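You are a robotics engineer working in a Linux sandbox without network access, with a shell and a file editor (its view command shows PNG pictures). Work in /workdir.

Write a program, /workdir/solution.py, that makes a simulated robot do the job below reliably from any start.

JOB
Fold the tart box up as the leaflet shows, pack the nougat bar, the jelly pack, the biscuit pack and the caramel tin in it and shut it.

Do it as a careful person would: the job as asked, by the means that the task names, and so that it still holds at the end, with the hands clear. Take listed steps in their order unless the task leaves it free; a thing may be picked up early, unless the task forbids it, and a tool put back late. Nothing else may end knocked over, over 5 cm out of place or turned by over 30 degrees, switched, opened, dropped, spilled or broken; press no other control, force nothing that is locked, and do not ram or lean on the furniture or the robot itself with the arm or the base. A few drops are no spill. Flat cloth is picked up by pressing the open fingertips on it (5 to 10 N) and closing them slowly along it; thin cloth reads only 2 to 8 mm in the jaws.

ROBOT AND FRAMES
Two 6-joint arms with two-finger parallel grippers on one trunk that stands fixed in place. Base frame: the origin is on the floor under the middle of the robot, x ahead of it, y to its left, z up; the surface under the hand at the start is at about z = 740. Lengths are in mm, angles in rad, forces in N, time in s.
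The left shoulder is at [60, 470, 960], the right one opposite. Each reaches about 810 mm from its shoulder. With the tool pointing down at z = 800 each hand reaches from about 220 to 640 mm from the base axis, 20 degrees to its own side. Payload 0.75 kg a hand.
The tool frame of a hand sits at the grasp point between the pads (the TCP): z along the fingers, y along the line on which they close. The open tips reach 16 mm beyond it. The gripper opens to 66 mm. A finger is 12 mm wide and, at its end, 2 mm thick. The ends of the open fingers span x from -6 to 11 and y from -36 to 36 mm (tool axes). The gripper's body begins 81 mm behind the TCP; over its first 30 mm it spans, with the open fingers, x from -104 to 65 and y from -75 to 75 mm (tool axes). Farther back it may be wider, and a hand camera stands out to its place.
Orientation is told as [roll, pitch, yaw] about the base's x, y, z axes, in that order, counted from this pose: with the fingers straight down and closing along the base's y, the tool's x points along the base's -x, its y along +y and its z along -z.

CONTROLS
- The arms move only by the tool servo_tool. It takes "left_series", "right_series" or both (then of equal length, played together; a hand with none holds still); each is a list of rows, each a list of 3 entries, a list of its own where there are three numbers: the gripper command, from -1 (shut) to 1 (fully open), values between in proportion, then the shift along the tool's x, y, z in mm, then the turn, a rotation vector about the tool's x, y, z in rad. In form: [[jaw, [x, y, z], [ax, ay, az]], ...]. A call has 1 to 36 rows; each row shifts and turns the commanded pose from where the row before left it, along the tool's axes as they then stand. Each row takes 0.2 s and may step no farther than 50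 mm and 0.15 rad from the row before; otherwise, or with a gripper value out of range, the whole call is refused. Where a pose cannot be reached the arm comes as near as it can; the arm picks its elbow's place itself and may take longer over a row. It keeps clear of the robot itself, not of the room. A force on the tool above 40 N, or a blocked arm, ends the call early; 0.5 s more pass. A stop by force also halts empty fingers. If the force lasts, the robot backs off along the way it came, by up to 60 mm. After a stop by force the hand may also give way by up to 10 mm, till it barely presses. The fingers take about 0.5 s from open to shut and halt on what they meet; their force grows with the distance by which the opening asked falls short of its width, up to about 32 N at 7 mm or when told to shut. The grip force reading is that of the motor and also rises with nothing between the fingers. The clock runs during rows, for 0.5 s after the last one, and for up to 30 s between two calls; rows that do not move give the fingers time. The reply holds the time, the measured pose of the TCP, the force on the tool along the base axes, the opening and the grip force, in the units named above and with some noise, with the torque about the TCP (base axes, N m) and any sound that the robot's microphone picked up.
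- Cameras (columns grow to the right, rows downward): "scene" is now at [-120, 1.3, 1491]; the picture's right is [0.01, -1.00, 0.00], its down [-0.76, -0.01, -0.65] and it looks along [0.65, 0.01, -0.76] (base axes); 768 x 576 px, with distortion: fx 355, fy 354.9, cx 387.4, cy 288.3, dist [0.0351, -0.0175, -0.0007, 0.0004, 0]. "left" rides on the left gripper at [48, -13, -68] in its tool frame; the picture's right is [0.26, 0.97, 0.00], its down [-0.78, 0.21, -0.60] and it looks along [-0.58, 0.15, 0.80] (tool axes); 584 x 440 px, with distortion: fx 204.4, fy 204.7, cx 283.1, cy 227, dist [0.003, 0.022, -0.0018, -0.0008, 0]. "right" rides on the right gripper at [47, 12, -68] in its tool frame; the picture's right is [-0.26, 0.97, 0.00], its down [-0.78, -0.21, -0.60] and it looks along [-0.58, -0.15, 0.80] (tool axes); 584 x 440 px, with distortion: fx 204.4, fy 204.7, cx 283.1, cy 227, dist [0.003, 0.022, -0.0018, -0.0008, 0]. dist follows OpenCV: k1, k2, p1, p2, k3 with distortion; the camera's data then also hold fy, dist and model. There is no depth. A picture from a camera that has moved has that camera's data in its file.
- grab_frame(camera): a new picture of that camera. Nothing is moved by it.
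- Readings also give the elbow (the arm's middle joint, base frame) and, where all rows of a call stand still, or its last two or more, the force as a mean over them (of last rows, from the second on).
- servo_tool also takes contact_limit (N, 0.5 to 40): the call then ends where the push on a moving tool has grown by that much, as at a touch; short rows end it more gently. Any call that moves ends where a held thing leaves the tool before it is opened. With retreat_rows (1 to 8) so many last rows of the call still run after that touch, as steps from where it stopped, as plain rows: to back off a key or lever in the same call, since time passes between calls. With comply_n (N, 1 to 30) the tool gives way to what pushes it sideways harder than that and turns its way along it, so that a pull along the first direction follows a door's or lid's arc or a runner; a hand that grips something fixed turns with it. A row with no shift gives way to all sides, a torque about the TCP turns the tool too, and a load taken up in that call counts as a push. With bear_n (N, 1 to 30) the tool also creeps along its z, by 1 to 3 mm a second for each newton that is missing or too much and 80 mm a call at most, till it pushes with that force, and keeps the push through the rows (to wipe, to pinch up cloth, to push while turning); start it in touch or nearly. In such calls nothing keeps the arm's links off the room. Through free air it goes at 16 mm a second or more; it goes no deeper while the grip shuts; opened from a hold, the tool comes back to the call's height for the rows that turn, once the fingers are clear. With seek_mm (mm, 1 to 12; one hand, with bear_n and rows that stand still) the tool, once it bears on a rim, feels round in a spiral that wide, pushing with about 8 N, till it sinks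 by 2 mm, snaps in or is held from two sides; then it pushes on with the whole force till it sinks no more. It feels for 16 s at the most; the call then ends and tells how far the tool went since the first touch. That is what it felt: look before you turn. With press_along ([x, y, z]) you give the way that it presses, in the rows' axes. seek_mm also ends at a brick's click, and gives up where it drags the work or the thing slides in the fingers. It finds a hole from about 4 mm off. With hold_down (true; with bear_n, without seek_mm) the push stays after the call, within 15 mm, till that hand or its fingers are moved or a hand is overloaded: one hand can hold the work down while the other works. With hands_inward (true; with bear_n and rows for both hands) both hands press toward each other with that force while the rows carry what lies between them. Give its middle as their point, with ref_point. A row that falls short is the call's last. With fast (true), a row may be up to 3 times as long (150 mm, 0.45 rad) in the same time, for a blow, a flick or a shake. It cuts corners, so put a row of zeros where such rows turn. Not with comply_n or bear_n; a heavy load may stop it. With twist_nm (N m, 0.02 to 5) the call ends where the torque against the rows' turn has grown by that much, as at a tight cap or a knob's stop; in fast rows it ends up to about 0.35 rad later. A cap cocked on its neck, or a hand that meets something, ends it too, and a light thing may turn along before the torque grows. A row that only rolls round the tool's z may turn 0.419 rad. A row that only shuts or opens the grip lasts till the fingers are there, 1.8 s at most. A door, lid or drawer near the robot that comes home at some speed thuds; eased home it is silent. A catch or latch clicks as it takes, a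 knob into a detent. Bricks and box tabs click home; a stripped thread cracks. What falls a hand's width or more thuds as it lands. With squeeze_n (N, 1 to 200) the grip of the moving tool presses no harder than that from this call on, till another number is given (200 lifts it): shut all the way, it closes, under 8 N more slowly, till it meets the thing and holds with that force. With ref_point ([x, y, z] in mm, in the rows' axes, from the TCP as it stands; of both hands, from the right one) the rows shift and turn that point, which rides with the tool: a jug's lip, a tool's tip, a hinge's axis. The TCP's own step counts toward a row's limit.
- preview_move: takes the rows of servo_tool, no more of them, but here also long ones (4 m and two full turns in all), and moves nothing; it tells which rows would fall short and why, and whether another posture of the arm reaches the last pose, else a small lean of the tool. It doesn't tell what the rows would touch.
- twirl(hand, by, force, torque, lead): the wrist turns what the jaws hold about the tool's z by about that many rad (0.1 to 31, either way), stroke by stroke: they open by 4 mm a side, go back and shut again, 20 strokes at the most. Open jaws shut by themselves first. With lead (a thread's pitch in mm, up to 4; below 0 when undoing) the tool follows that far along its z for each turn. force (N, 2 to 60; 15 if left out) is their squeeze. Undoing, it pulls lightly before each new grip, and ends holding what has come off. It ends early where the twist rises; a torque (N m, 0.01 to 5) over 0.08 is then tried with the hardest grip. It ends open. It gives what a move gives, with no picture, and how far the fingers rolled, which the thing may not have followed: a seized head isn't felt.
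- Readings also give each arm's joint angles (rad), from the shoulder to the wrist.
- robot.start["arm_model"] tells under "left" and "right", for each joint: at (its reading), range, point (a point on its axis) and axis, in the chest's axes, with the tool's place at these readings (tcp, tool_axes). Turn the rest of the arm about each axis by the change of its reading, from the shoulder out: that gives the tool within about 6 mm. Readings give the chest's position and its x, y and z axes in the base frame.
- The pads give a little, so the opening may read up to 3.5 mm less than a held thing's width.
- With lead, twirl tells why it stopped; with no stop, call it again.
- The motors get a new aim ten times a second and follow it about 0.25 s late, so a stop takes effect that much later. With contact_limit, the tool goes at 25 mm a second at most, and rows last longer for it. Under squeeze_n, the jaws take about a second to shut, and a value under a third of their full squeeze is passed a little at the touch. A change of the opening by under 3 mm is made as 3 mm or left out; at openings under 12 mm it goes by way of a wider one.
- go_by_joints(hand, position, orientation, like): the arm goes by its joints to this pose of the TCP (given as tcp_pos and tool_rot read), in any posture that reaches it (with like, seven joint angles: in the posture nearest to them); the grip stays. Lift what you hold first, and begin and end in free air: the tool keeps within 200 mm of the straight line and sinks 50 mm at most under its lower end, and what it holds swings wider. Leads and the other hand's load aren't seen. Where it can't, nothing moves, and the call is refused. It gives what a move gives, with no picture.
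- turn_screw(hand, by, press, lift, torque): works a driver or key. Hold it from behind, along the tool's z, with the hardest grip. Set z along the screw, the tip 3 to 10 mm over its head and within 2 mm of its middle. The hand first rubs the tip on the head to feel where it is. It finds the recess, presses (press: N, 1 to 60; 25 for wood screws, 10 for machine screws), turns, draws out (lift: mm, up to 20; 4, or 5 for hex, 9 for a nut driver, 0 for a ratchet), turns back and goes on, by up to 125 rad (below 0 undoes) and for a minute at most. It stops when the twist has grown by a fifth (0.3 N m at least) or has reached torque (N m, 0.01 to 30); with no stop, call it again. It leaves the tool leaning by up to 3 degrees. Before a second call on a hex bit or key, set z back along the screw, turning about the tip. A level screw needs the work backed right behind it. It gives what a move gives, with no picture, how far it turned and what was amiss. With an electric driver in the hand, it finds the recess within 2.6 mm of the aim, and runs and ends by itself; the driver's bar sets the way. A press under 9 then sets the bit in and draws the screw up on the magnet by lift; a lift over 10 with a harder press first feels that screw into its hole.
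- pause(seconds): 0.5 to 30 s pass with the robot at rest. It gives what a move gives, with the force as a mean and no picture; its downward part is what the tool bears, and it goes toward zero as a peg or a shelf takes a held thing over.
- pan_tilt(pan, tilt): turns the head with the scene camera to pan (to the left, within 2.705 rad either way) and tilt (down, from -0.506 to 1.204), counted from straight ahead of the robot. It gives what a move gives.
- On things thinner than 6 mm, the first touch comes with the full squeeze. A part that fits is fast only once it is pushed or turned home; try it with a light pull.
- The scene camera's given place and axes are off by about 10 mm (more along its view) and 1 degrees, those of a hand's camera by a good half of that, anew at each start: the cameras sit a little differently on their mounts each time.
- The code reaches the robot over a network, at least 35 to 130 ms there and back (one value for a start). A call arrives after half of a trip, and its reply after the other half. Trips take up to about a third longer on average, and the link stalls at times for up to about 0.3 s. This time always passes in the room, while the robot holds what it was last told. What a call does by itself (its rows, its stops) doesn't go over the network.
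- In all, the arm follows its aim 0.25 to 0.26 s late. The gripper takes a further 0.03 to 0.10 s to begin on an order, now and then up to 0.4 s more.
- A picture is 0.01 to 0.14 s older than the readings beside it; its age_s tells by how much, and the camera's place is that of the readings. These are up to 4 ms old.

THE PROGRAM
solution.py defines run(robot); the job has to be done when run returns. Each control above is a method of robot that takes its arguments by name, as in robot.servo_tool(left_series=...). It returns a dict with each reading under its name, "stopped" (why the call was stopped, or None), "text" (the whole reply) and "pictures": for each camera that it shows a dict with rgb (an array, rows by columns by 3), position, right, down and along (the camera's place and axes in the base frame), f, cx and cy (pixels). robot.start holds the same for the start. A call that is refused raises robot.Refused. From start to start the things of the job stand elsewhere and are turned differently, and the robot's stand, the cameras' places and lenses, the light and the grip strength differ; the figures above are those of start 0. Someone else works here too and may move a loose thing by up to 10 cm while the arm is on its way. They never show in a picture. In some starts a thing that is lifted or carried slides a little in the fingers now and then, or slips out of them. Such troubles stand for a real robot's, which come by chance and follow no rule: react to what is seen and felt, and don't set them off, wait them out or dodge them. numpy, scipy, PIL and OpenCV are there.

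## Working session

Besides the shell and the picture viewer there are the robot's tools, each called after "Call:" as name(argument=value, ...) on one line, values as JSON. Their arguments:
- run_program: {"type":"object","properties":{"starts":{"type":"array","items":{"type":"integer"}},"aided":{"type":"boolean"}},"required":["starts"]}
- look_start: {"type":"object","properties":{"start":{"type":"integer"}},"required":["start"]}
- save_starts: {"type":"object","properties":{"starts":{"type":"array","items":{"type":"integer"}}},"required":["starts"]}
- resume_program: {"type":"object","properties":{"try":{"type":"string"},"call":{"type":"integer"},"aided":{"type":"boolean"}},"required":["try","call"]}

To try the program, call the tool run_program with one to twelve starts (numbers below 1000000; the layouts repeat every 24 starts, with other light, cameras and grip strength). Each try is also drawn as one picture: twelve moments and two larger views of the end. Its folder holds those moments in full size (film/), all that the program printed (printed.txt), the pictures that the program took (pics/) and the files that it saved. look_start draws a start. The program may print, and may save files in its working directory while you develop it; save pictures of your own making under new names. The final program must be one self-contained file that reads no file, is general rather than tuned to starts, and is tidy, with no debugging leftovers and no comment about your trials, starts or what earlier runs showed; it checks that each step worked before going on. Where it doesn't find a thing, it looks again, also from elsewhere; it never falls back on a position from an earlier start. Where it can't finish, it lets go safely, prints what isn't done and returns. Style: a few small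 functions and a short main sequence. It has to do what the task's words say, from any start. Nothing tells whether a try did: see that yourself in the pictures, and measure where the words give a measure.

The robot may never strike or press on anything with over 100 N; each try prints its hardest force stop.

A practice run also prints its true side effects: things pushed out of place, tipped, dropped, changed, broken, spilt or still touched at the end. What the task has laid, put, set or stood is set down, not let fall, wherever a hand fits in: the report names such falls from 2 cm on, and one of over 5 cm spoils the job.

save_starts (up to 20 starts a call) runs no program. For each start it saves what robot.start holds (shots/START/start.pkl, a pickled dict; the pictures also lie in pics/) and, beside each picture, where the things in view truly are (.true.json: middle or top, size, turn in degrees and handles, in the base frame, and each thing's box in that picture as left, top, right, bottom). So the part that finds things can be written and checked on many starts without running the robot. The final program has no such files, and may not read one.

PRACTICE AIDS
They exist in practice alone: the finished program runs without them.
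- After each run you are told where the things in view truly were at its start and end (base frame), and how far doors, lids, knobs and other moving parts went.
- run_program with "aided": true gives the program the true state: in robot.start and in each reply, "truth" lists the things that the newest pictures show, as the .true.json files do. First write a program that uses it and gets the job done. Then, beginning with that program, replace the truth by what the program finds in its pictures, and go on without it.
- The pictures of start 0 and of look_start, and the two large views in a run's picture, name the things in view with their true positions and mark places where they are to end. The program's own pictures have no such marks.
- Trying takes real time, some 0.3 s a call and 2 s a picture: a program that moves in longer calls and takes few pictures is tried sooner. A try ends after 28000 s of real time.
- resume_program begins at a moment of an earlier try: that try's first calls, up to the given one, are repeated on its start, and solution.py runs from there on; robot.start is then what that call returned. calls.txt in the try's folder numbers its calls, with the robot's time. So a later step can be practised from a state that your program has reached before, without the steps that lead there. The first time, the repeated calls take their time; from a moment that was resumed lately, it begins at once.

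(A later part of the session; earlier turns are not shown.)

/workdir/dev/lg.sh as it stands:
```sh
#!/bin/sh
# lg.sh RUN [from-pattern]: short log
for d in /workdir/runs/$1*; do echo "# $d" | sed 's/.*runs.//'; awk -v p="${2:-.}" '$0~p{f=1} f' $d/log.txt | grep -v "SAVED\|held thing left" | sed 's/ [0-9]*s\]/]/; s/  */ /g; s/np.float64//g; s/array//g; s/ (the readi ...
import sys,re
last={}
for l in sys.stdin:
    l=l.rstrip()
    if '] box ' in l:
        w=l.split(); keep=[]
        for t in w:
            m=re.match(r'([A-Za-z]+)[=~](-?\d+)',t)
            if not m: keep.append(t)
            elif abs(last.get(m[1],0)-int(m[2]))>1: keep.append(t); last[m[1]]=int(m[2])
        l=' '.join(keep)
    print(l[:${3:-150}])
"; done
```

```bash
cd /workdir; sh dev/lg.sh 132_start102 "== fold_the_wings" 135 | grep -v "find\|grip\| e \|two" | awk '/== pack/{p=1} /== shut/{p=0} !p' | cut -c1-135 | head -70; sh dev/lg.sh 132_start102 . 150 | grep "fit "
```

```text
132_start102
[379] == fold_the_wings_and_the_flap_up
[384] see 420 -79 93
[386] pin -22.0 [ 0. 1. 28.] [ 1. -2. 1.]
[389] see 421 -79 93
[394] stroke 0 p0 w47/g0
[398] see 420 -79 93 nW-0
[403] stroke -0 p0 w48/g0
[407] see 420 -79 93 nW1
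[412] stroke 1 p0 w46/g0
[416] see 420 -79 93 nW11(0)
[422] stroke 11 p0 w40/g0 w20/g0
[426] see 420 -79 93 nW1
[431] stroke 1 p0 w46/g0
[435] see 420 -79 93 nW13(1)
[441] stroke 13 p0 w52/g7 w32/g0
[445] see 420 -79 93 nW18(11)
[451] stroke 18 p0 w47/g6 w40/g3
[455] see 420 -80 92 nW31(28)
[462] stroke 31 p0 w41/g7 w15/g2 w2/g33
[466] see 420 -80 92 nW70
[474] press near wing 154 6 8/-62,19 10/-62,18
[477] see 421 -80 92 nW92
[482] stroke 0 p0 w46/g0
[486] see 422 -79 93 fW5
[492] stroke 5 p0 w56/g8 w51/g7
[496] see 421 -77 94 E -1 2 -0.0 fW24(18)
[502] stroke 24 p0 w42/g6 w37/g8
[506] see 425 -79 97 fW37
[513] stroke 37 p0 w32/g0 w6/g17 w2/g22
[517] see 425 -80 95 fW77
[524] press far wing 154 5 4/58,22 7/56,17
[527] see 424 -80 95 fW98
[533] stroke 0 p0 w56/g10 w52/g6
[537] see 424 -80 95 f20
[543] stroke 20 p0 w54/g6 w50/g8
[547] see 424 -80 95 f20
[553] stroke 20 p0 w52/g7 w40/g2
[557] see 424 -81 95 f50
[564] stroke 50 p0 w20/g6 w7/g7 w2/g33
[568] see 424 -81 95 f81
[631] == shut_the_lid
[634] see 416 -84 94
[636] pin -23.0 [ 6. 5. 29.] [-2. -3. -2.]
[639] see 416 -83 93 bw-1 l1 f82
[648] see 419 -82 94 E 2 3 0.5 bw-1 l20(-1) f70(80)
[657] see 419 -87 92 E 1 -2 -1.8 bw90 l64 f79
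[663] !! ['stopped in row 6 (right hand): the force on the tool passed its limit at 48 N
[664] PRINT While trying to tuck the flap in: stopped in row 6 (right hand): the force on the tool passed its limit at 48 N
[671] see 420 -87 93 E 1 -4 -1.1 wt85(95) iw95(84) bw81(86) l81(75)
[675] !! ['stopped in row 8 (right hand): the force on the tool passed its limit at 48 N
[676] PRINT While trying to tuck the flap in: stopped in row 8 (right hand): the force on the tool passed its limit at 48 N
[679] !! ['stopped in row 14 (right hand): the arm was blocked; the commanded pose is now the measured one']
[685] see 465 -149 91 E -27 13 -86.4 wt85(95) bw106(37) l22(75)
[692] tuck z [ -5. -83. 38.] [ 0. -77. 47.]
[696] see 470 -144 81 E -17 3 -91.1 wt85(95) bw102(38) l61(45) nW92(73)
[696] PRINT While trying to shut the lid: 3 tries to tuck the flap in were not enough.
[702] see 461 -142 80 E -26 5 -92.0 wt85(95) iw95(84) bw108(38) l56(45) nW92(73)
[706] see 461 -142 79 E -26 5 -92.4 wt85(95) iw95(84) bw108(38) l56(45) nW92(73)
[708] pin -23.0 [ 8. 4. 28.] [-3. -2. -3.]
[711] see 473 -154 82 E -14 -7 -90.0 tilt1 wt85(95) iw95(84) bw94(38) l86(45) f36(~79) nW92(73)
[713] PRINT While trying to shut the lid: the left hand cannot reach [487. -60. 946.].
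[722] see 460 -142 79 E -26 5 -92.7 wt85(95) iw95(84) bw104(38) l52(45) f36(79) nW92(73)
[723] PRINT While trying to shut_the_lid: 2 tries to shut the lid were not enough.
[726] see 454 -140 78 E -33 7 -93.5 wt85(95) iw95(84) bw104(38) f36(79) nW92(73)
[728] pin -23.0 [ 7. 4. 27.] [-2. -2. -4.]
[731] see 465 -146 81 E -22 1 -91.1 wt85(95) iw95(84) bw92(38) l88(45) f34(~79) nW92(73)
[733] PRINT While trying to shut the lid: the left hand cannot reach [480. -53. 946.].
[742] see 463 -141 79 E -24 4 -92.7 wt85(95) iw95(84) bw105(39) l55(45) f34(79) nW92(73)
[746] see 461 -140 79 E -26 6 -92.5 wt85(95) iw95(84) bw105(39) l55(45) f35(79) nW92(73)
[34] fit True 2017 0.24 off [5.8 6.8 0.8] [-1. 0. 0. -1. 0. 1. 7. -1. -6.] [ 1. 0. -0. 0. -3. -1. -1. 5. -6.]
[170] fit True 2745 0.26 off [5.9 7.3 0.9] [-1. 0. 0. -1. 0. 1. 7. -2. -7.] [ 1. 0. -0. 0. -3. -1. -2. 5. -5.]
```

```bash
cd /workdir; cat solution.py; ls dev dev/src dev/versions; wc -l dev/src/*.py; cat dev/src/a_base.py dev/src/b_arm.py
```

```text
import sys; sys.path.insert(0,'/workdir/dev')
from hook import *
_play=Rig.play
def play(s,paths,**k):
    a={m:(m.pose[0],m.goal[0]) for m in paths}; _play(s,paths,**k)
    if len(paths)==2: log('  two',*[f"{m.name[0]} go{(m.goal[0]-a[m][1]).round()[:2]} did{(m.pose[0]-a[m][0]).round()[:2]} e{(m.pose[0]-m.goal[0]).round()} F{m.force[2]:.0f}" for m in paths])
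Rig.play=play
def run(robot): steps(Job(robot),0,1 if any(t['name']=='tart box' and abs(t['centre'][0]-469)<3 for t in robot.start['truth']) else 7)
dev:
__pycache__
blank.png
bundle.py
calib.pkl
core.py
dbg.py
dry.py
dry2.py
e1.py
e2.py
e20.py
e21.py
e22.py
e23.py
e24.py
e25.py
e3.py
e4.py
e5.py
e6.py
e7.py
ed.py
exp_roll.py
exp_stroke.py
fing.py
fing2.py
fric.py
fric2.py
geo.py
hook.py
job.py
lg.sh
lib.py
main.py
mk.sh
mont.py
mot.py
pnp.pkl
pnp.py
pnp2.py
sheet.py
slide.pkl
src
st.py
stiff.py
sv.py
t1.py
t10.py
t11.py
t12.py
t13.py
t14.py
t15.py
t2.py
t3.py
t4.py
t5.py
t6.py
t7.py
t8.py
t9.py
t_tin.py
tr.sh
versions
vis.py

dev/src:
a_base.py
b_arm.py
c_see.py
d_card.py
e_cal.py
f_things.py
g_moves.py
h_pack.py
z_main.py

dev/versions:
v1.py
   58 dev/src/a_base.py
  290 dev/src/b_arm.py
  140 dev/src/c_see.py
  246 dev/src/d_card.py
   70 dev/src/e_cal.py
   45 dev/src/f_things.py
  339 dev/src/g_moves.py
  181 dev/src/h_pack.py
  149 dev/src/z_main.py
 1518 total
"""Folds a tart box from its flat blank, packs four things in it and shuts it.

Lengths are in mm, forces in N and angles in degrees; joint angles are in rad.
The box's own axes are X (across it, away from the robot), Y (from the front wall towards the lid) and Z (up).
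"""
import contextlib
import copy
import itertools
import re

import cv2
import numpy as np
from scipy.ndimage import map_coordinates
from scipy.spatial.transform import Rotation

TABLE = 740.
UP = np.array([0., 0., 1.])
LEVEL = np.array([1., 1., 0.])
NO_LOAD = np.zeros(6)


class Failed(Exception):
    """A move or a step did not work."""


def vec(*numbers):
    return np.array(numbers, float)


def unit(v):
    return v / np.linalg.norm(v, axis=-1, keepdims=True)


def cos(degrees):
    return np.cos(np.radians(degrees))


def sin(degrees):
    return np.sin(np.radians(degrees))


def spin(rotation_vector):
    return Rotation.from_rotvec(rotation_vector).as_matrix()


def turn_between(old, new):
    """Rotation vector, along the old axes, that turns them into the new ones."""
    return Rotation.from_matrix(old.T @ new).as_rotvec()


def attitude(along, across, housing):
    """Tool axes: fingers along one way, closing across another, the camera's housing towards the third."""
    z = unit(along)
    y = unit(across - z * (across @ z))
    x = np.cross(y, z)
    return np.column_stack([x, y, z] if x @ housing < 0 else [-x, -y, z])


# ---------------------------------------------------------------- the robot

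TIP = vec(3.9, 0, 15.5)                          # between the fingertips, in the tool frame
WRIST = 215.                                     # from the fingertips back to the wrist's centre
MOVING = [0, 1, 3, 4, 5, 6]                      # the joints that an arm really has
STIFFNESS = vec(150, 265, 230, 40, 110, 40)      # N m per rad
DOWNWARD = np.diag([-1., 1., -1.])


class Arm:
    """A soft arm. Poses are those of the fingertips; a waypoint is (position, axes, opening, load)."""

    def __init__(self, rig, name, start):
        model, chest = start['arm_model'][name], vec(*start['chest position'])
        self.rig, self.name = rig, name
        self.model_joints = np.array(model['at'])[MOVING]
        self.model_pose = vec(*model['tcp']) + chest, Rotation.from_matrix(np.array(model['tool_axes']).T).as_matrix()
        self.pivots, self.axes = np.array(model['point'])[MOVING] + chest, unit(np.array(model['axis'])[MOVING])
        self.limits = np.array(model['range'])[MOVING].T + [[.02], [-.02]]
        self.shoulder = self.pivots[1]
        self.side = np.sign(self.shoulder[1])
        self.errors = np.zeros(12)               # of the joint readings, then of the camera's place and axes
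        self.gains = np.ones(3)                  # of the camera's colours
        self.heading = np.zeros(6)               # the way each joint moved last
        self.read(start)
        self.restart(unsure=False)
        self.opening, self.carrying = self.width, False
        (p, R), camera = self.reading, View(start['pictures'][name], self)
        self.mount = (camera.position - p) @ R, R.T @ camera.axes

    def chain(self, joints):
        """The TCP's position and axes, its Jacobian and the joints' pivots."""
        R, shift, pivots, axes = np.eye(3), np.zeros(3), [], []
        for axis, pivot, turn in zip(self.axes, self.pivots, spin(self.axes * (joints - self.model_joints)[:, None])):
            pivots.append(R @ pivot + shift)
            axes.append(R @ axis)
            shift, R = shift + R @ (pivot - turn @ pivot), R @ turn
        p, pivots, axes = R @ self.model_pose[0] + shift, np.array(pivots), np.array(axes)
        return p, R @ self.model_pose[1], np.vstack([np.cross(axes, p - pivots).T, axes.T]), pivots

    def read(self, reply):
        """Takes over a reply's readings; the tool's pose refines the coarser joint angles."""
        self.reading = (vec(*reply[self.name + '_tcp_pos']),
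                        Rotation.from_euler('xyz', reply[self.name + '_tool_rot']).as_matrix() @ DOWNWARD)
        self.width, self.grip, self.force = (reply[self.name + k] for k in ('_grip_width', '_grasp_force', '_wrist_force'))
        joints, weight = np.array(reply[self.name + '_joint angles'])[MOVING], np.repeat([10., 2500.], 3)
        p, R, J, _ = self.chain(joints)
        J, miss = J * weight[:, None], np.r_[self.reading[0] - p, R @ turn_between(R, self.reading[1])] * weight
        self.joints = joints + np.linalg.solve(J.T @ J + np.eye(6) * 2000 ** 2, J.T @ miss)

    def restart(self, unsure):
        self.command, self.aim, self.load, self.unsure = self.reading, self.joints.copy(), NO_LOAD, unsure
        self.pinning = False

    def take_up_again(self, reading):
        """A stop of the other arm makes this one slack as well, with its command set to where it was read."""
        self.command, load, self.load = reading, self.load, NO_LOAD
        if not self.unsure:
            self.go((None, None, None, load))

    def tips(self, joints):
        p, R, _, _ = self.chain(joints + self.errors[:6])
        return p + R @ TIP, R

    @property
    def pose(self):
        return self.tips(self.joints)

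    @property
    def goal(self):
        return self.tips(self.aim)

    def camera(self, view=None):
        """The hand camera's true place and axes, for a view or else in the tool frame."""
        p, R = self.chain(view.joints + self.errors[:6])[:2] if view else (np.zeros(3), np.eye(3))
        return p + R @ (self.mount[0] + self.errors[6:9]), R @ spin(self.errors[9:]) @ self.mount[1]

    def solve(self, p, R, joints):
        """Joint readings for a pose, searched from the given ones; None where it is out of reach."""
        weight = np.repeat([1., 200.], 3)
        for _ in range(80):
            now, axes, J, _ = self.chain(joints + self.errors[:6])
            J, miss = J * weight[:, None], np.r_[p - R @ TIP - now, axes @ turn_between(axes, R)] * weight
            if abs(miss).max() < .02:
                break
            step = np.linalg.solve(J.T @ J + 4 * np.eye(6), J.T @ miss)
            joints = np.clip(joints + step * min(1, .3 / abs(step).max()), *self.limits)
        return joints if np.linalg.norm(miss) < 2 else None

    def posture(self, p, R):
        """Joint readings for a pose with the elbow up and the wrist bent downward."""
        x, y, _ = p - R[:, 2] * WRIST - self.shoulder
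        for roll in (0, -2.2, 2.2):
            joints = self.solve(p, R, vec(-np.arctan2(y, x), .5, 1.3, 0, 1.1, roll))
            if joints is not None:
                return joints
        raise Failed(f'the {self.name} hand cannot reach {np.round(p)}')

    def lead(self, joints, load):
        """How far the command has to lie beyond these joint angles, for friction, sag and the load on the tips."""
        p, R, J, pivots = self.chain(joints)

        def lever(joint, point):
            return -np.cross(J[3:, joint], point - pivots[joint])[2] / 500

        upper = vec(lever(1, pivots[2]), lever(1, pivots[4]), lever(1, p))
        lower = vec(lever(2, pivots[4]), lever(2, p))
        sag = vec(-.6, upper @ (6.2, 23.4, 2.2) - 16.6, lower @ (-33.4, 6.3) + 11.5,
                  23 * lever(3, p) + 1.6, 8 * lever(4, p) + 3, -2)
        friction = vec(2.7, 10.5 + 4.4 * upper.sum(), np.clip(15 - 6.7 * lower.sum(), 5, 10), 3.3, 3.9, 3.4)
        wrench = np.r_[load[:3], load[3:] + np.cross(R @ TIP, load[:3])]
        return (friction * self.heading - sag + J.T @ wrench / STIFFNESS) / 1000

    def line(self, waypoints, step=30, angle=6):
        """A path of (joints, opening, load) along straight lines; what a waypoint leaves out stays as it is."""
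        (p, R), joints, opening, load, path = self.goal, self.aim, self.opening, self.load, []
        for waypoint in waypoints:
            P, Q, opening, new_load = [old if new is None else new
                                       for old, new in zip((p, R, opening, load), (*waypoint, None, None, None, None))]
            new_load, turn = np.r_[new_load, np.zeros(6 - len(new_load))], turn_between(R, Q)
            sizes = np.linalg.norm([(P - p) / step, np.degrees(turn) / angle, (new_load - load)[:3] / 5], axis=1)
            for part in np.linspace(0, 1, int(max(sizes) - 1e-3) + 2)[1:]:
                joints = self.solve(p + (P - p) * part, R @ spin(turn * part), joints)
                if joints is None:
                    raise Failed(f'the {self.name} hand cannot reach {np.round(P)}')
                path.append((joints, opening, load + (new_load - load) * part))
            p, R, load = P, Q, new_load
        return path

    def swing(self, p, R, opening):
        """A path by the joints through free air, whose height changes evenly."""
        end, path = self.posture(p, R), []
        count = int(max(abs(end - self.aim) / vec(.07, .07, .08, .12, .12, .13))) + 2
        for joints, height in zip(np.linspace(self.aim, end, count)[1:], np.linspace(self.goal[0][2], p[2], count)[1:]):
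            now, axes = self.tips(joints)
            level = self.solve(vec(*now[:2], height), axes, joints)
            path.append((joints if level is None or abs(level - joints).max() > .4 else level, opening, NO_LOAD))
        return path

    def rows(self, path):
        """The rows for servo_tool, each with the number of the path's step that it belongs to."""
        (p, R), resting, rows = self.command, self.joints, []
        for number, (joints, opening, load) in enumerate(path):
            moves = abs(joints - resting) > .002
            self.heading = np.where(moves, np.sign(joints - resting), self.heading)
            resting = np.where(moves, joints, resting)
            P, Q, _, _ = self.chain(joints + self.lead(joints, load))
            turn, jaw = turn_between(R, Q), float(np.clip(opening / 33 - 1, -1, 1))
            count = int(max(np.linalg.norm(P - p) / 49, np.linalg.norm(turn) / .148)) + 1
            for _ in range(count):
                rows.append((number, [jaw, ((P - p) @ R / count).tolist(), (turn / count).tolist()]))
                R = R @ spin(turn / count)
            p, R, self.aim, self.opening, self.load = P, Q, joints, opening, load
        self.command = p, R
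        return rows

    def go(self, *waypoints, step=30, angle=6, **options):
        self.rig.play({self: self.line(waypoints, step, angle)}, **options)

    def rise(self, height=90):
        p, self.pinning = self.goal[0], False
        if p[2] < TABLE + height - 5:
            self.go((None, None, None, NO_LOAD), (vec(*p[:2], TABLE + height),))

    def back_out(self):
        """Sets down what it carries, lets go, and withdraws along the fingers or else upward."""
        if self.carrying and self.width > 15:
            with contextlib.suppress(Failed):
                self.go((vec(*self.goal[0][:2], TABLE + 8), None, 0), contact_limit=10)
        (p, R), self.carrying = self.goal, False
        if p[2] < TABLE + 85:
            self.go((None, None, min(66, self.width + 12), NO_LOAD), (), squeeze_n=200)
            if self.solve(p - R[:, 2] * 45, R, self.aim) is not None:
                self.go((p - R[:, 2] * 45,), step=15)
            self.rise()

    def find_command(self):
        """After a stop the commanded pose is only roughly known; rocking every joint to and fro shows it."""
        rocked = np.clip(self.aim + .05 * np.sign(self.chain(self.aim)[2][2] + 1e-6), *self.limits)
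        for weight, joints in ((1, rocked), (.5, self.aim)):
            self.rig.play({self: [(joints, self.opening, NO_LOAD)] * 3})
            (p, R), (P, Q) = self.command, self.chain(self.joints + self.lead(self.joints, NO_LOAD))[:2]
            self.command = p + (P - p) * weight, R @ spin(turn_between(R, Q) * weight)
        self.unsure = False

    def travel(self, p, R, opening, height=90):
        """Rises, then swings to a pose above p; after a stop it tries once more, higher up."""
        def hop(height):
            self.rise(height)
            if self.unsure:
                self.find_command()
            self.rig.play({self: self.swing(vec(*p[:2], max(p[2], TABLE + height)), R, opening)})

        try:
            hop(height)
        except Failed:
            hop(height + 30)

    def pointer(self, p, lean=0, away=None):
        """Axes for poking at p: the wrist leans 'away' or to the shoulder, at least as far as the reach asks."""
        home = (self.shoulder - p) * LEVEL
        away = unit(home) if away is None else away
        while np.linalg.norm(home - away * WRIST * sin(lean)) > 555 and (lean < 47 or away @ unit(home) < .999):
            lean, away = (lean + 1, away) if lean < 47 else (lean, unit(away + unit(home) * .04))
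        return attitude(-away * sin(lean) - UP * cos(lean), np.cross(UP, away), UP - away)

    def park(self):
        p = vec(290, self.side * 520, 930)
        if np.linalg.norm(self.goal[0] - p) > 15:
            self.travel(p, self.pointer(p), 66)


class Head:
    """The scene camera, with the errors of its given place and axes."""
    name, joints = 'scene', None

    def __init__(self):
        self.errors, self.gains = np.zeros(6), np.ones(3)

    def camera(self, view):
        return view.given[0] + self.errors[:3], spin(self.errors[3:]) @ view.given[1]


class Rig:
    """The robot's two arms and its head."""

    def __init__(self, robot):
        self.robot, self.head, self.clicks = robot, Head(), 0
        self.anchor = None                       # the hand that is to hold the box down, with its place and force
        self.arms = Arm(self, 'left', robot.start), Arm(self, 'right', robot.start)

    def call(self, control, **arguments):
        try:
            reply = getattr(self.robot, control)(**arguments)
        except self.robot.Refused as refusal:
            raise Failed(f'{control} was refused: {refusal}')
        if 'left_tcp_pos' in reply:
            for arm in self.arms:
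                arm.read(reply)
        self.clicks += sum(line.count('click') for line in reply['text'].splitlines() if 'heard' in line)
        return reply

    def play(self, paths, **options):
        """Runs a path for one arm or for both."""
        rows = {arm: arm.rows(path) for arm, path in paths.items()}
        length = max(map(len, rows.values()))
        for series in rows.values():
            number, (jaw, _, _) = series[-1]
            series += [(number, [jaw, [0, 0, 0], [0, 0, 0]])] * (length - len(series))
        for first in range(0, length, 36):
            resting = {arm: arm.reading for arm in self.arms if arm not in rows}
            reply = self.call('servo_tool', **options, **{
                arm.name + '_series': [row for _, row in series[first:first + 36]] for arm, series in rows.items()})
            if reply['stopped'] or 'out of reach' in reply['text']:
                for arm in self.arms:
                    if arm in rows or f'({arm.name} hand)' in reply['text']:
                        arm.restart(unsure=True)
                for arm, reading in resting.items():
                    if reply['stopped']:
                        arm.take_up_again(reading)
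                if 'left the tool' not in reply['text']:
                    raise Failed(reply['stopped'] or 'a pose was out of reach')
                reached = first + int(re.search(r'in row (\d+)', reply['text'])[1]) - 1
                return self.play({arm: paths[arm][rows[arm][reached][0]:] for arm in rows}, **options)

    def back_out(self):
        """Withdraws the working hands; where one cannot, the holding hand makes way first."""
        try:
            for arm in self.arms:
                if not arm.pinning:
                    arm.back_out()
        except Failed:
            for arm in sorted(self.arms, key=lambda arm: not arm.pinning):
                with contextlib.suppress(Failed):
                    arm.back_out()

    def park(self):
        """Takes both hands out of the head's sight of the table."""
        self.anchor = None
        for arm in sorted(self.arms, key=lambda arm: arm.pinning):
            arm.park()

    def wait(self, seconds):
        self.call('pause', seconds=seconds)

    def view(self, owner):
        """A new picture from the head or from a hand."""
        return View(self.call('grab_frame', camera=owner.name)['pictures'][owner.name], owner).placed()
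```

```bash
cd /workdir; cat dev/src/g_moves.py
```

```text
# ---------------------------------------------------------------- moves on the box

def attempt(rig, what, action, *arguments):
    """Whether an action went through; after a mishap the working hand backs out."""
    try:
        action(*arguments)
    except Failed as trouble:
        print(f'While trying to {what}: {trouble}.')
        rig.back_out()
        return False
    return True


def persist(rig, what, done, step, review, tries=3):
    """Repeats a step until the review after it shows it done; both step and done are told how often it was tried."""
    for tried in range(tries):
        if done(tried):
            return
        if rig.anchor and not holds(*rig.anchor[:3]):
            hold(*rig.anchor)
        attempt(rig, what, step, tried)
        if not attempt(rig, what, review):
            review()
    if not done(tries):
        raise Failed(f'{tries} tries to {what} were not enough')


def measure(box, arm, *panels):
    """Measures where the box lies now and how far these panels are folded, from the head and from a hand."""
    survey(box, [arm.rig.view(arm.rig.head), arm.rig.view(arm)], panels)


def look(box, arm, *panels, across=0):
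    """Takes the hand to where it sees the last of these panels well, and measures."""
    end, y = np.sign(box.way(0, 1)[1]) * arm.side, PANELS[('base', *panels)[-1]][1][1]
    p = box.at(across, end * max(105, end * y + 20), 115)
    arm.travel(p, arm.pointer(p, 10, box.way(0, end)), 66)
    measure(box, arm, *panels)


def holds(box, arm, spot):
    return arm.pinning and arm.force[2] > 8 and np.linalg.norm(arm.pose[0] - box.at(*spot)) < 15


def hold(box, arm, spot, lean, force):
    """Pins the box to the table with the fingertips, leaning to the arm's own end, while the other hand keeps clear."""
    arm.rig.anchor = box, arm, spot, lean, force
    for other in arm.rig.arms:
        if other is not arm:
            other.park()
    for part in (1, .8, .6):
        look(box, arm)
        p = box.at(*spot)
        arm.travel(p, arm.pointer(p, lean, box.way(0, 1) * np.sign(box.way(0, 1)[1]) * arm.side), 4, 100)
        with contextlib.suppress(Failed):
            arm.go((p + UP * 9,), (p + UP * 3,), (p,), (None, None, None, -UP * force * part), step=22)
            while np.linalg.norm(arm.force) > 31 and arm.load[2] < -10:
                arm.go((None, None, None, arm.load[:3] + UP * 4), ())
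            arm.pinning = True
            return
    raise Failed('could not hold the box down')


class Section:
    """An upright plane across a crease: u counts outward from the crease, z up from the table."""

    def __init__(self, box, arm, crease, out):
        self.origin, self.out = box.at(*crease), box.way(*out)
        along = np.cross(UP, self.out)
        self.housing = along * np.sign(along @ (self.origin - arm.shoulder))
        self.pitch, self.bias = 0, np.zeros(3)

    def within_reach(self, arm):
        """Leans the tool along the crease as far as the arm's reach asks."""
        while self.pitch < 25:
            p, R, _, _ = self.way(0, 22, 30, -3, 0)
            if np.linalg.norm(p - R[:, 2] * WRIST - arm.shoulder) < 588:
                break
            self.pitch += 1
        return self

    def way(self, finger, u, z, tilt, width, press=0, push=0, short=0):
        """The waypoint that has the inner finger (-1), the outer one (1) or their middle (0) at (u, z), pointing
        outward by tilt; it presses down and pushes inward, and the jaws are told to shut by 'short' more."""
        across = self.out * cos(tilt) + UP * sin(tilt)
        along = (self.out * sin(tilt) - UP * cos(tilt)) * cos(self.pitch) + self.housing * sin(self.pitch)
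        to_finger, force = across * width / 2 * finger, self.bias - UP * press - self.out * push
        return (self.origin + self.out * u + UP * (z + 5 * sin(self.pitch)) - to_finger,
                attitude(along, across, self.housing), max(0, width - short), np.r_[force, np.cross(to_finger, force)])

    def roll(self, inset, tilt, *rest, **more):
        """The waypoint that has the inner finger standing on the card, this far inside the crease."""
        return self.way(-1, -inset, THICKNESS + 2 * max(0, sin(tilt)), tilt, *rest, **more)

    def inset(self, arm):
        p, R = arm.pose
        return (self.origin - p) @ self.out + abs(R[:, 1] @ self.out) * arm.width / 2


def rim(length, angle):
    """Where a raised panel's lower rim lies, from the crease on the card's face."""
    return vec(length * cos(angle) + 1.5 * sin(angle), length * sin(angle) - 1.5 * cos(angle) - 1.5)


def span(length, inset, tilt, bite):
    """The jaws' width as they tilt about the inner finger with the panel's rim on the outer one."""
    places = rim(length, np.arange(0, 170, .2)).T + vec(inset, 0)
    lifted = places @ vec(-sin(tilt), cos(tilt)) >= bite
    return places[lifted.argmax()] @ vec(cos(tilt), sin(tilt)) if lifted.any() else 20


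# The stages of a stroke: tilt, squeeze, inward push and downward press.
FLAT_STROKE = ((22, 10, 3, 22), (36, 9, 4, 15))
RAISED_STROKE = ((20, 9, 5, 14), (45, 6, 4, 12))


def stroke(arm, section, length, angle, more=0):
    """Levers a panel up: the inner finger stands inside the crease, and the outer one lifts the rim.
    It pushes inward by 'more' than usual."""
    radial, flat = unit((section.origin - arm.shoulder) * LEVEL), angle < 8
    stages = FLAT_STROKE if flat else RAISED_STROKE
    inset, tilt, press = min(62 - rim(length, angle)[0], 22), -3, stages[0][3]
    p, R, _, _ = section.roll(inset, tilt, 66)
    arm.travel(p, R, 66, 70)
    arm.go((p + UP * 9,), (p + UP * 3,), (p,), section.roll(inset, tilt, 66, press * .6), step=22)
    width, bite = vec((cos(tilt), sin(tilt)), (-sin(tilt), cos(tilt))) @ (rim(length, angle) + (inset, 0))
    arm.go(section.roll(inset, tilt, width - 1, press, 3, 8), (), squeeze_n=8)
    section.bias = (radial * 7 - UP * 8) * np.clip(3 * radial @ section.out, 0, 1)
    for next_tilt, squeeze, push, press in stages:
        slack, standing = arm.width - span(length, inset, tilt, bite), section.inset(arm)
        tilts = np.linspace(tilt, next_tilt, (next_tilt - tilt) * 2 // 5 + 1)[1:]
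        arm.go(*[section.roll(standing, t, span(length, inset, t, bite) + slack, press, push + more, 11) for t in tilts],
               angle=4, step=5, squeeze_n=squeeze)
        tilt = next_tilt
        if flat and arm.grip < 1:
            break
    section.bias = np.zeros(3)
    if angle > 27:
        standing, widths = section.inset(arm), np.linspace(arm.width, 2, int(arm.width / 4) + 2)[1:]
        arm.go(*[section.roll(min(standing, max(3, (w - 2) / cos(tilt))), tilt, w, 8, short=4) for w in widths], (),
               squeeze_n=25)
    standing, width = section.inset(arm), arm.width
    parts = np.linspace(0, 1, int(max((66 - width) / 4.5, tilt / 5)) + 2)
    arm.go(*[section.roll(standing + 3 * k, tilt * (1 - k), width + (66 - width) * k, 5) for k in parts],
           (section.roll(standing + 3, 0, 66)[0] + UP * 70, None, None, NO_LOAD), squeeze_n=200)


def crease_of(box, arm, panel):
    """The section across a panel's crease, and how far the panel reaches out from it."""
    _, crease, out, corners = PANELS[panel]
    return Section(box, arm, crease, out).within_reach(arm), max(np.subtract(corners, crease) @ out)


def lever_up(box, arm, panel, angle):
    """Strokes a flat panel up until it stays at this angle or more."""
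    persist(arm.rig, f'raise the {panel}', lambda tried: box[panel] >= angle,
            lambda tried: stroke(arm, *crease_of(box, arm, panel), box[panel], min(2 * tried, 6) if box[panel] < 8 else 0),
            lambda: look(box, arm, panel, across=max(125 * PANELS[panel][2][0], -70)), 9)


def set_crease(box, arm, panel, angle):
    """Presses a raised panel over, each time a little farther, until it stands upright by itself."""
    persist(arm.rig, f'crease the {panel}', lambda tried: box[panel] > 87 - 2 * tried,
            lambda tried: press_over(box, arm, panel, angle + 4 * tried),
            lambda: look(box, arm, *family(panel), across=70 * PANELS[panel][2][0]))


def press_over(box, arm, panel, angle):
    """Bends a raised panel far inward and keeps it at that angle for a while, so that it springs back less."""
    section, length = crease_of(box, arm, panel)

    def along(a):
        return section.out * cos(a) + UP * sin(a)

    def spot(a):
        radius = length - np.interp(a, (90, 135), (9, 17))
        return section.origin + section.housing * 15 + UP * 2 + along(a) * radius - along(a + 90) * 4.7

    start, push, shift = min(55, box[panel] - 18), 4, 0
    outside = spot(start) + section.out * 12
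    arm.travel(outside, arm.pointer(outside, 36, -section.housing), 0)
    arm.go((outside,), *[(spot(a),) for a in np.linspace(start, angle - 8, 9)], step=10)
    for _ in range(10):
        arm.go((spot(angle) + along(angle) * shift, None, None, along(angle + 90) * push), ())
        miss = spot(angle) - arm.pose[0]
        if miss @ along(angle + 90) < 1:
            break
        push, shift = min(push + min(miss @ along(angle + 90), 4), 24), np.clip(shift + .4 * miss @ along(angle), -10, 10)
    arm.rig.wait(9)
    arm.go((spot(angle - 10), None, None, NO_LOAD), *[(spot(a),) for a in np.linspace(angle - 20, 60, 6)], step=15)
    arm.rise()


def swing_ear(box, arm, x, y, start, end):
    """Sweeps an ear far inward and holds it there for a while; x and y tell the corner. The outer finger's pad
    pushes low down, as a push higher up would tip the side over and dig the ear into the card."""
    def way(a, z=13):
        p = box.at(x * (68 - 47 * sin(a) + 4 * cos(a)), y * (88.2 + 47 * cos(a) + 4 * sin(a)), z)
        return p, arm.pointer(p, 40, box.way(0, y))

    arm.travel(*way(start), 40)
    arm.go(way(start, 50), way(start))
    arm.go(*[way(a) for a in np.linspace(start, end, 16)[1:]], step=12)
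    arm.rig.wait(8)
    arm.go(*[way(a) for a in (135, 120, 100, 80, 60)], way(50, 93))


def nudge_side(box, arm, x, start, end):
    """Pushes a raised side by its rim, with the fingertips going from one distance from the middle to another."""
    p = box.at(x * start, -45, 38)
    arm.travel(p, arm.pointer(p, 30, box.way(0, -1)), 0)
    arm.go((p,), (box.at(x * end, -45, 38),), (), (p,), step=10)
    arm.rise()


def raise_front(box, arm):
    """Slides a fingertip under the lifted inner wall and swings the whole front up, so that it stays half raised."""
    def under(a, r):
        return Section(box, arm, (0, -91.6), (0, -1)).way(1, r * cos(a), 1.8 + r * sin(a), -45, 30)

    p, R, _, _ = under(0, 120)
    arm.travel(p, R, 30)
    arm.go((p + UP * 10,), (p,), under(0, 103), under(5, 100), step=15)
    arm.go(*[under(a, 96) for a in (*range(12, 85, 8), *range(76, 40, -8))], under(42, 135), step=12)


def roll_front(box, arm):
    """Pushes the half raised front upright and rolls the inner wall over the ears, while the outer finger backs it.
    Then the jaws pinch the two walls together and push down, which draws the tabs into their slots."""
    way = Section(box, arm, (0, -91.6), (0, -1)).way

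    def follow(finger, *stages, step):
        arm.go(*[way(finger, *stage) for stage in stages], step=step, angle=4)

    if box['wall top'] + box['inner wall'] < 70:
        arm.travel(*way(-1, 125, 30, -36, 0)[:3])
        follow(-1, (125, 30, -36, 0), (78, 55, -36, 0), (48, 78, -36, 20), (12, 90, -36, 45), (-22, 90, -36, 55), step=12)
    else:                                        # it has sprung back half open
        arm.travel(*way(1, 70, 25, -45, 66)[:3], 110)
        follow(1, (70, 25, -45, 66), (30, 33, -45, 66), (12, 36, -45, 66), step=10)
    follow(-1, (-36, 80, -36, 52, 2, 2), (-42, 60, -36, 54, 4, 1), (-39, 43, -30, 47, 4), (-32, 31, -15, 35, 3, -3),
           (-23, 22, -4, 25, 1, -4), (-14, 18, 0, 16, -2, -4), step=5)
    for tried in range(4):
        if tried:                                # the tabs drag on the base: grip lower, and twist so as to lift them
            follow(0, (-13, 22, 4, 29), (-13, 10, 4, 29, 8), (-13, 10, 4, 29),
                   (-10, 10, 4, 0, 0, -4), (-9, 11, 4, 0, 0, -4), step=5)
        arm.go(way(0, -5, 14, -4, 0, -4, -4), (), (), way(0, -5, 14, 0, 0, -4, -4), (), angle=2)
        if not 9.5 < arm.width < 28:
            break
    if not 5 < arm.width < 14:
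        raise Failed('the inner wall does not lie against the front wall')
    z = arm.pose[0][2] - TABLE
    arm.go(way(0, -4, z, 0, 0), (), way(0, -4, z - 3, 0, 0, 22), (), (), squeeze_n=14)
    arm.go(way(0, -4, z, 0, 0, 4), (), way(0, -3, z, 0, 30), (), (), way(0, -3, 90, 0, 30), squeeze_n=200)


def press_tabs(box, arm, force):
    """Presses on the rolled wall's inner edge, so that its tabs click into the base."""
    way = Section(box, arm, (0, -91.6), (0, -1)).way
    arm.travel(*way(0, -6.5, 75, 0, 0)[:3], 75)
    arm.go(way(0, -6.5, 60, 0, 0), way(0, -6.5, 55, 0, 0))
    for part in (.3, .65, 1):
        arm.go(way(0, -6.5, 54, 0, 0, force * part), (), ())
    arm.rise()


def lift_lid(box, arm):
    """Lifts the lid by its flap until the back wall's crease gives, so that a finger fits under it."""
    way, flap = Section(box, arm, (0, 91.6), (0, 1)).way, box['flap'] + 3

    def grip(a, width, give=0, up=24):
        slope = a + flap - give
        return way(0, 223.2 * cos(a) + up * cos(slope), 1.5 + 223.2 * sin(a) + up * sin(slope), slope - 90, width)

    arm.travel(*grip(0, 30, up=70)[:3])
    arm.go(grip(0, 30, up=70), grip(0, 30), grip(0, 0), (), ())
    arm.go(*[grip(a, 0, a / 2) for a in np.linspace(0, 50, 8)[1:]], step=12)
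    arm.rig.wait(4)
    arm.go(*[grip(a, 0, a / 2 * (a - 13) / 37) for a in np.linspace(50, 13, 5)[1:]], step=12)
    arm.go(grip(13, 50), (), (), grip(13, 50, up=80))


def lower_lid(box, arm):
    """Sweeps the back wall up and the lid over until it is ajar, then keeps both there with the open jaws."""
    way = Section(box, arm, (0, 91.6), (0, 1)).way

    def on_lid(a, r, width=0, tilt=-38):
        off, force = 1.5 if width else 3.5, 300 / r
        return way(-1, off * cos(a) - r * sin(a), 52.4 + r * cos(a) + off * sin(a), tilt, width,
                   force * sin(a), force * cos(a))

    arm.travel(*way(-1, 250, 14, -38, 0)[:3], 110)
    arm.go(way(-1, 250, 14, -38, 0), way(-1, 205, 14, -38, 0))
    arm.go(*[way(-1, 205 * cos(a) + 3 * sin(a), 1.5 + 205 * sin(a), -38, 0) for a in range(10, 91, 10)])
    arm.go(on_lid(6, 150), on_lid(14, 145), *[on_lid(a, 150 - a * .7) for a in range(22, 63, 8)], step=15)
    arm.go(on_lid(61, 90, 0, -22), on_lid(61, 75, 66, -20), on_lid(61, 48, 66, -20), on_lid(62, 48, 66), step=8)
    arm.go(on_lid(62, 48, 60), ())
    arm.pinning = True


def leave_wall(box, arm):
    """Withdraws from the front wall, from under the flap."""
    arm.pinning, arm.rig.anchor = False, None
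    arm.go((None, None, None, NO_LOAD), (box.at(0, -103, 66),), (box.at(0, -133, 86),), (box.at(0, -133, 190), None, 66))


def tuck_flap(box, arm):
    """Takes the lid's front corner in the open jaws, folds the flap in behind the front wall and pushes the lid down."""
    way = Section(box, arm, (0, 93), (0, -1)).way

    def jaws(ajar, back, tilt, width, press=0):
        r = 173.2 - back
        return way(-1, r * cos(ajar) - 1.5 * sin(ajar), 52.3 + r * sin(ajar) + 1.5 * cos(ajar), ajar + tilt, width, press)

    arm.go((box.at(0, -133, 190),))
    arm.go(jaws(45, 10, -55, 66), jaws(39, 15, -50, 66), jaws(33, 20, -45, 66), jaws(26, 20, -40, 66), step=12)
    arm.go(jaws(25, 28, -40, 52), jaws(24, 35, -37, 36.5), (), step=5)
    arm.go(*[jaws(ajar, 35, -37, 36.5) for ajar in (18, 13, 10.5)], step=6)
    arm.go(jaws(10, 35, -25, 48), jaws(10, 35, -18, 66), step=6)
    arm.go(jaws(4, 35, -15, 66, 3), jaws(1, 35, -15, 66, 4), jaws(.5, 35, -15, 66, 6), step=6)
    arm.rig.wait(8)
    arm.go(jaws(1, 35, -15, 66), (arm.goal[0] + box.way(0, -10, 60),), step=10)


def press_lid(box, arm):
    """Keeps the lid down for a while, so that its creases settle and it stays flush."""
    p = box.at(0, -60, 56)
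    arm.travel(p, arm.pointer(p, 20, box.way(0, -1)), 30)
    arm.go((p + UP * 20,), (p,), (None, None, None, -UP * 6), step=10)
    arm.rig.wait(30)
    arm.rise(120)


def leave_lid(box, arm):
    p = arm.goal[0]
    arm.go((p + box.way(0, 10, 5), None, 66, NO_LOAD), (p + box.way(0, 50, 70),))
    arm.pinning = False
```

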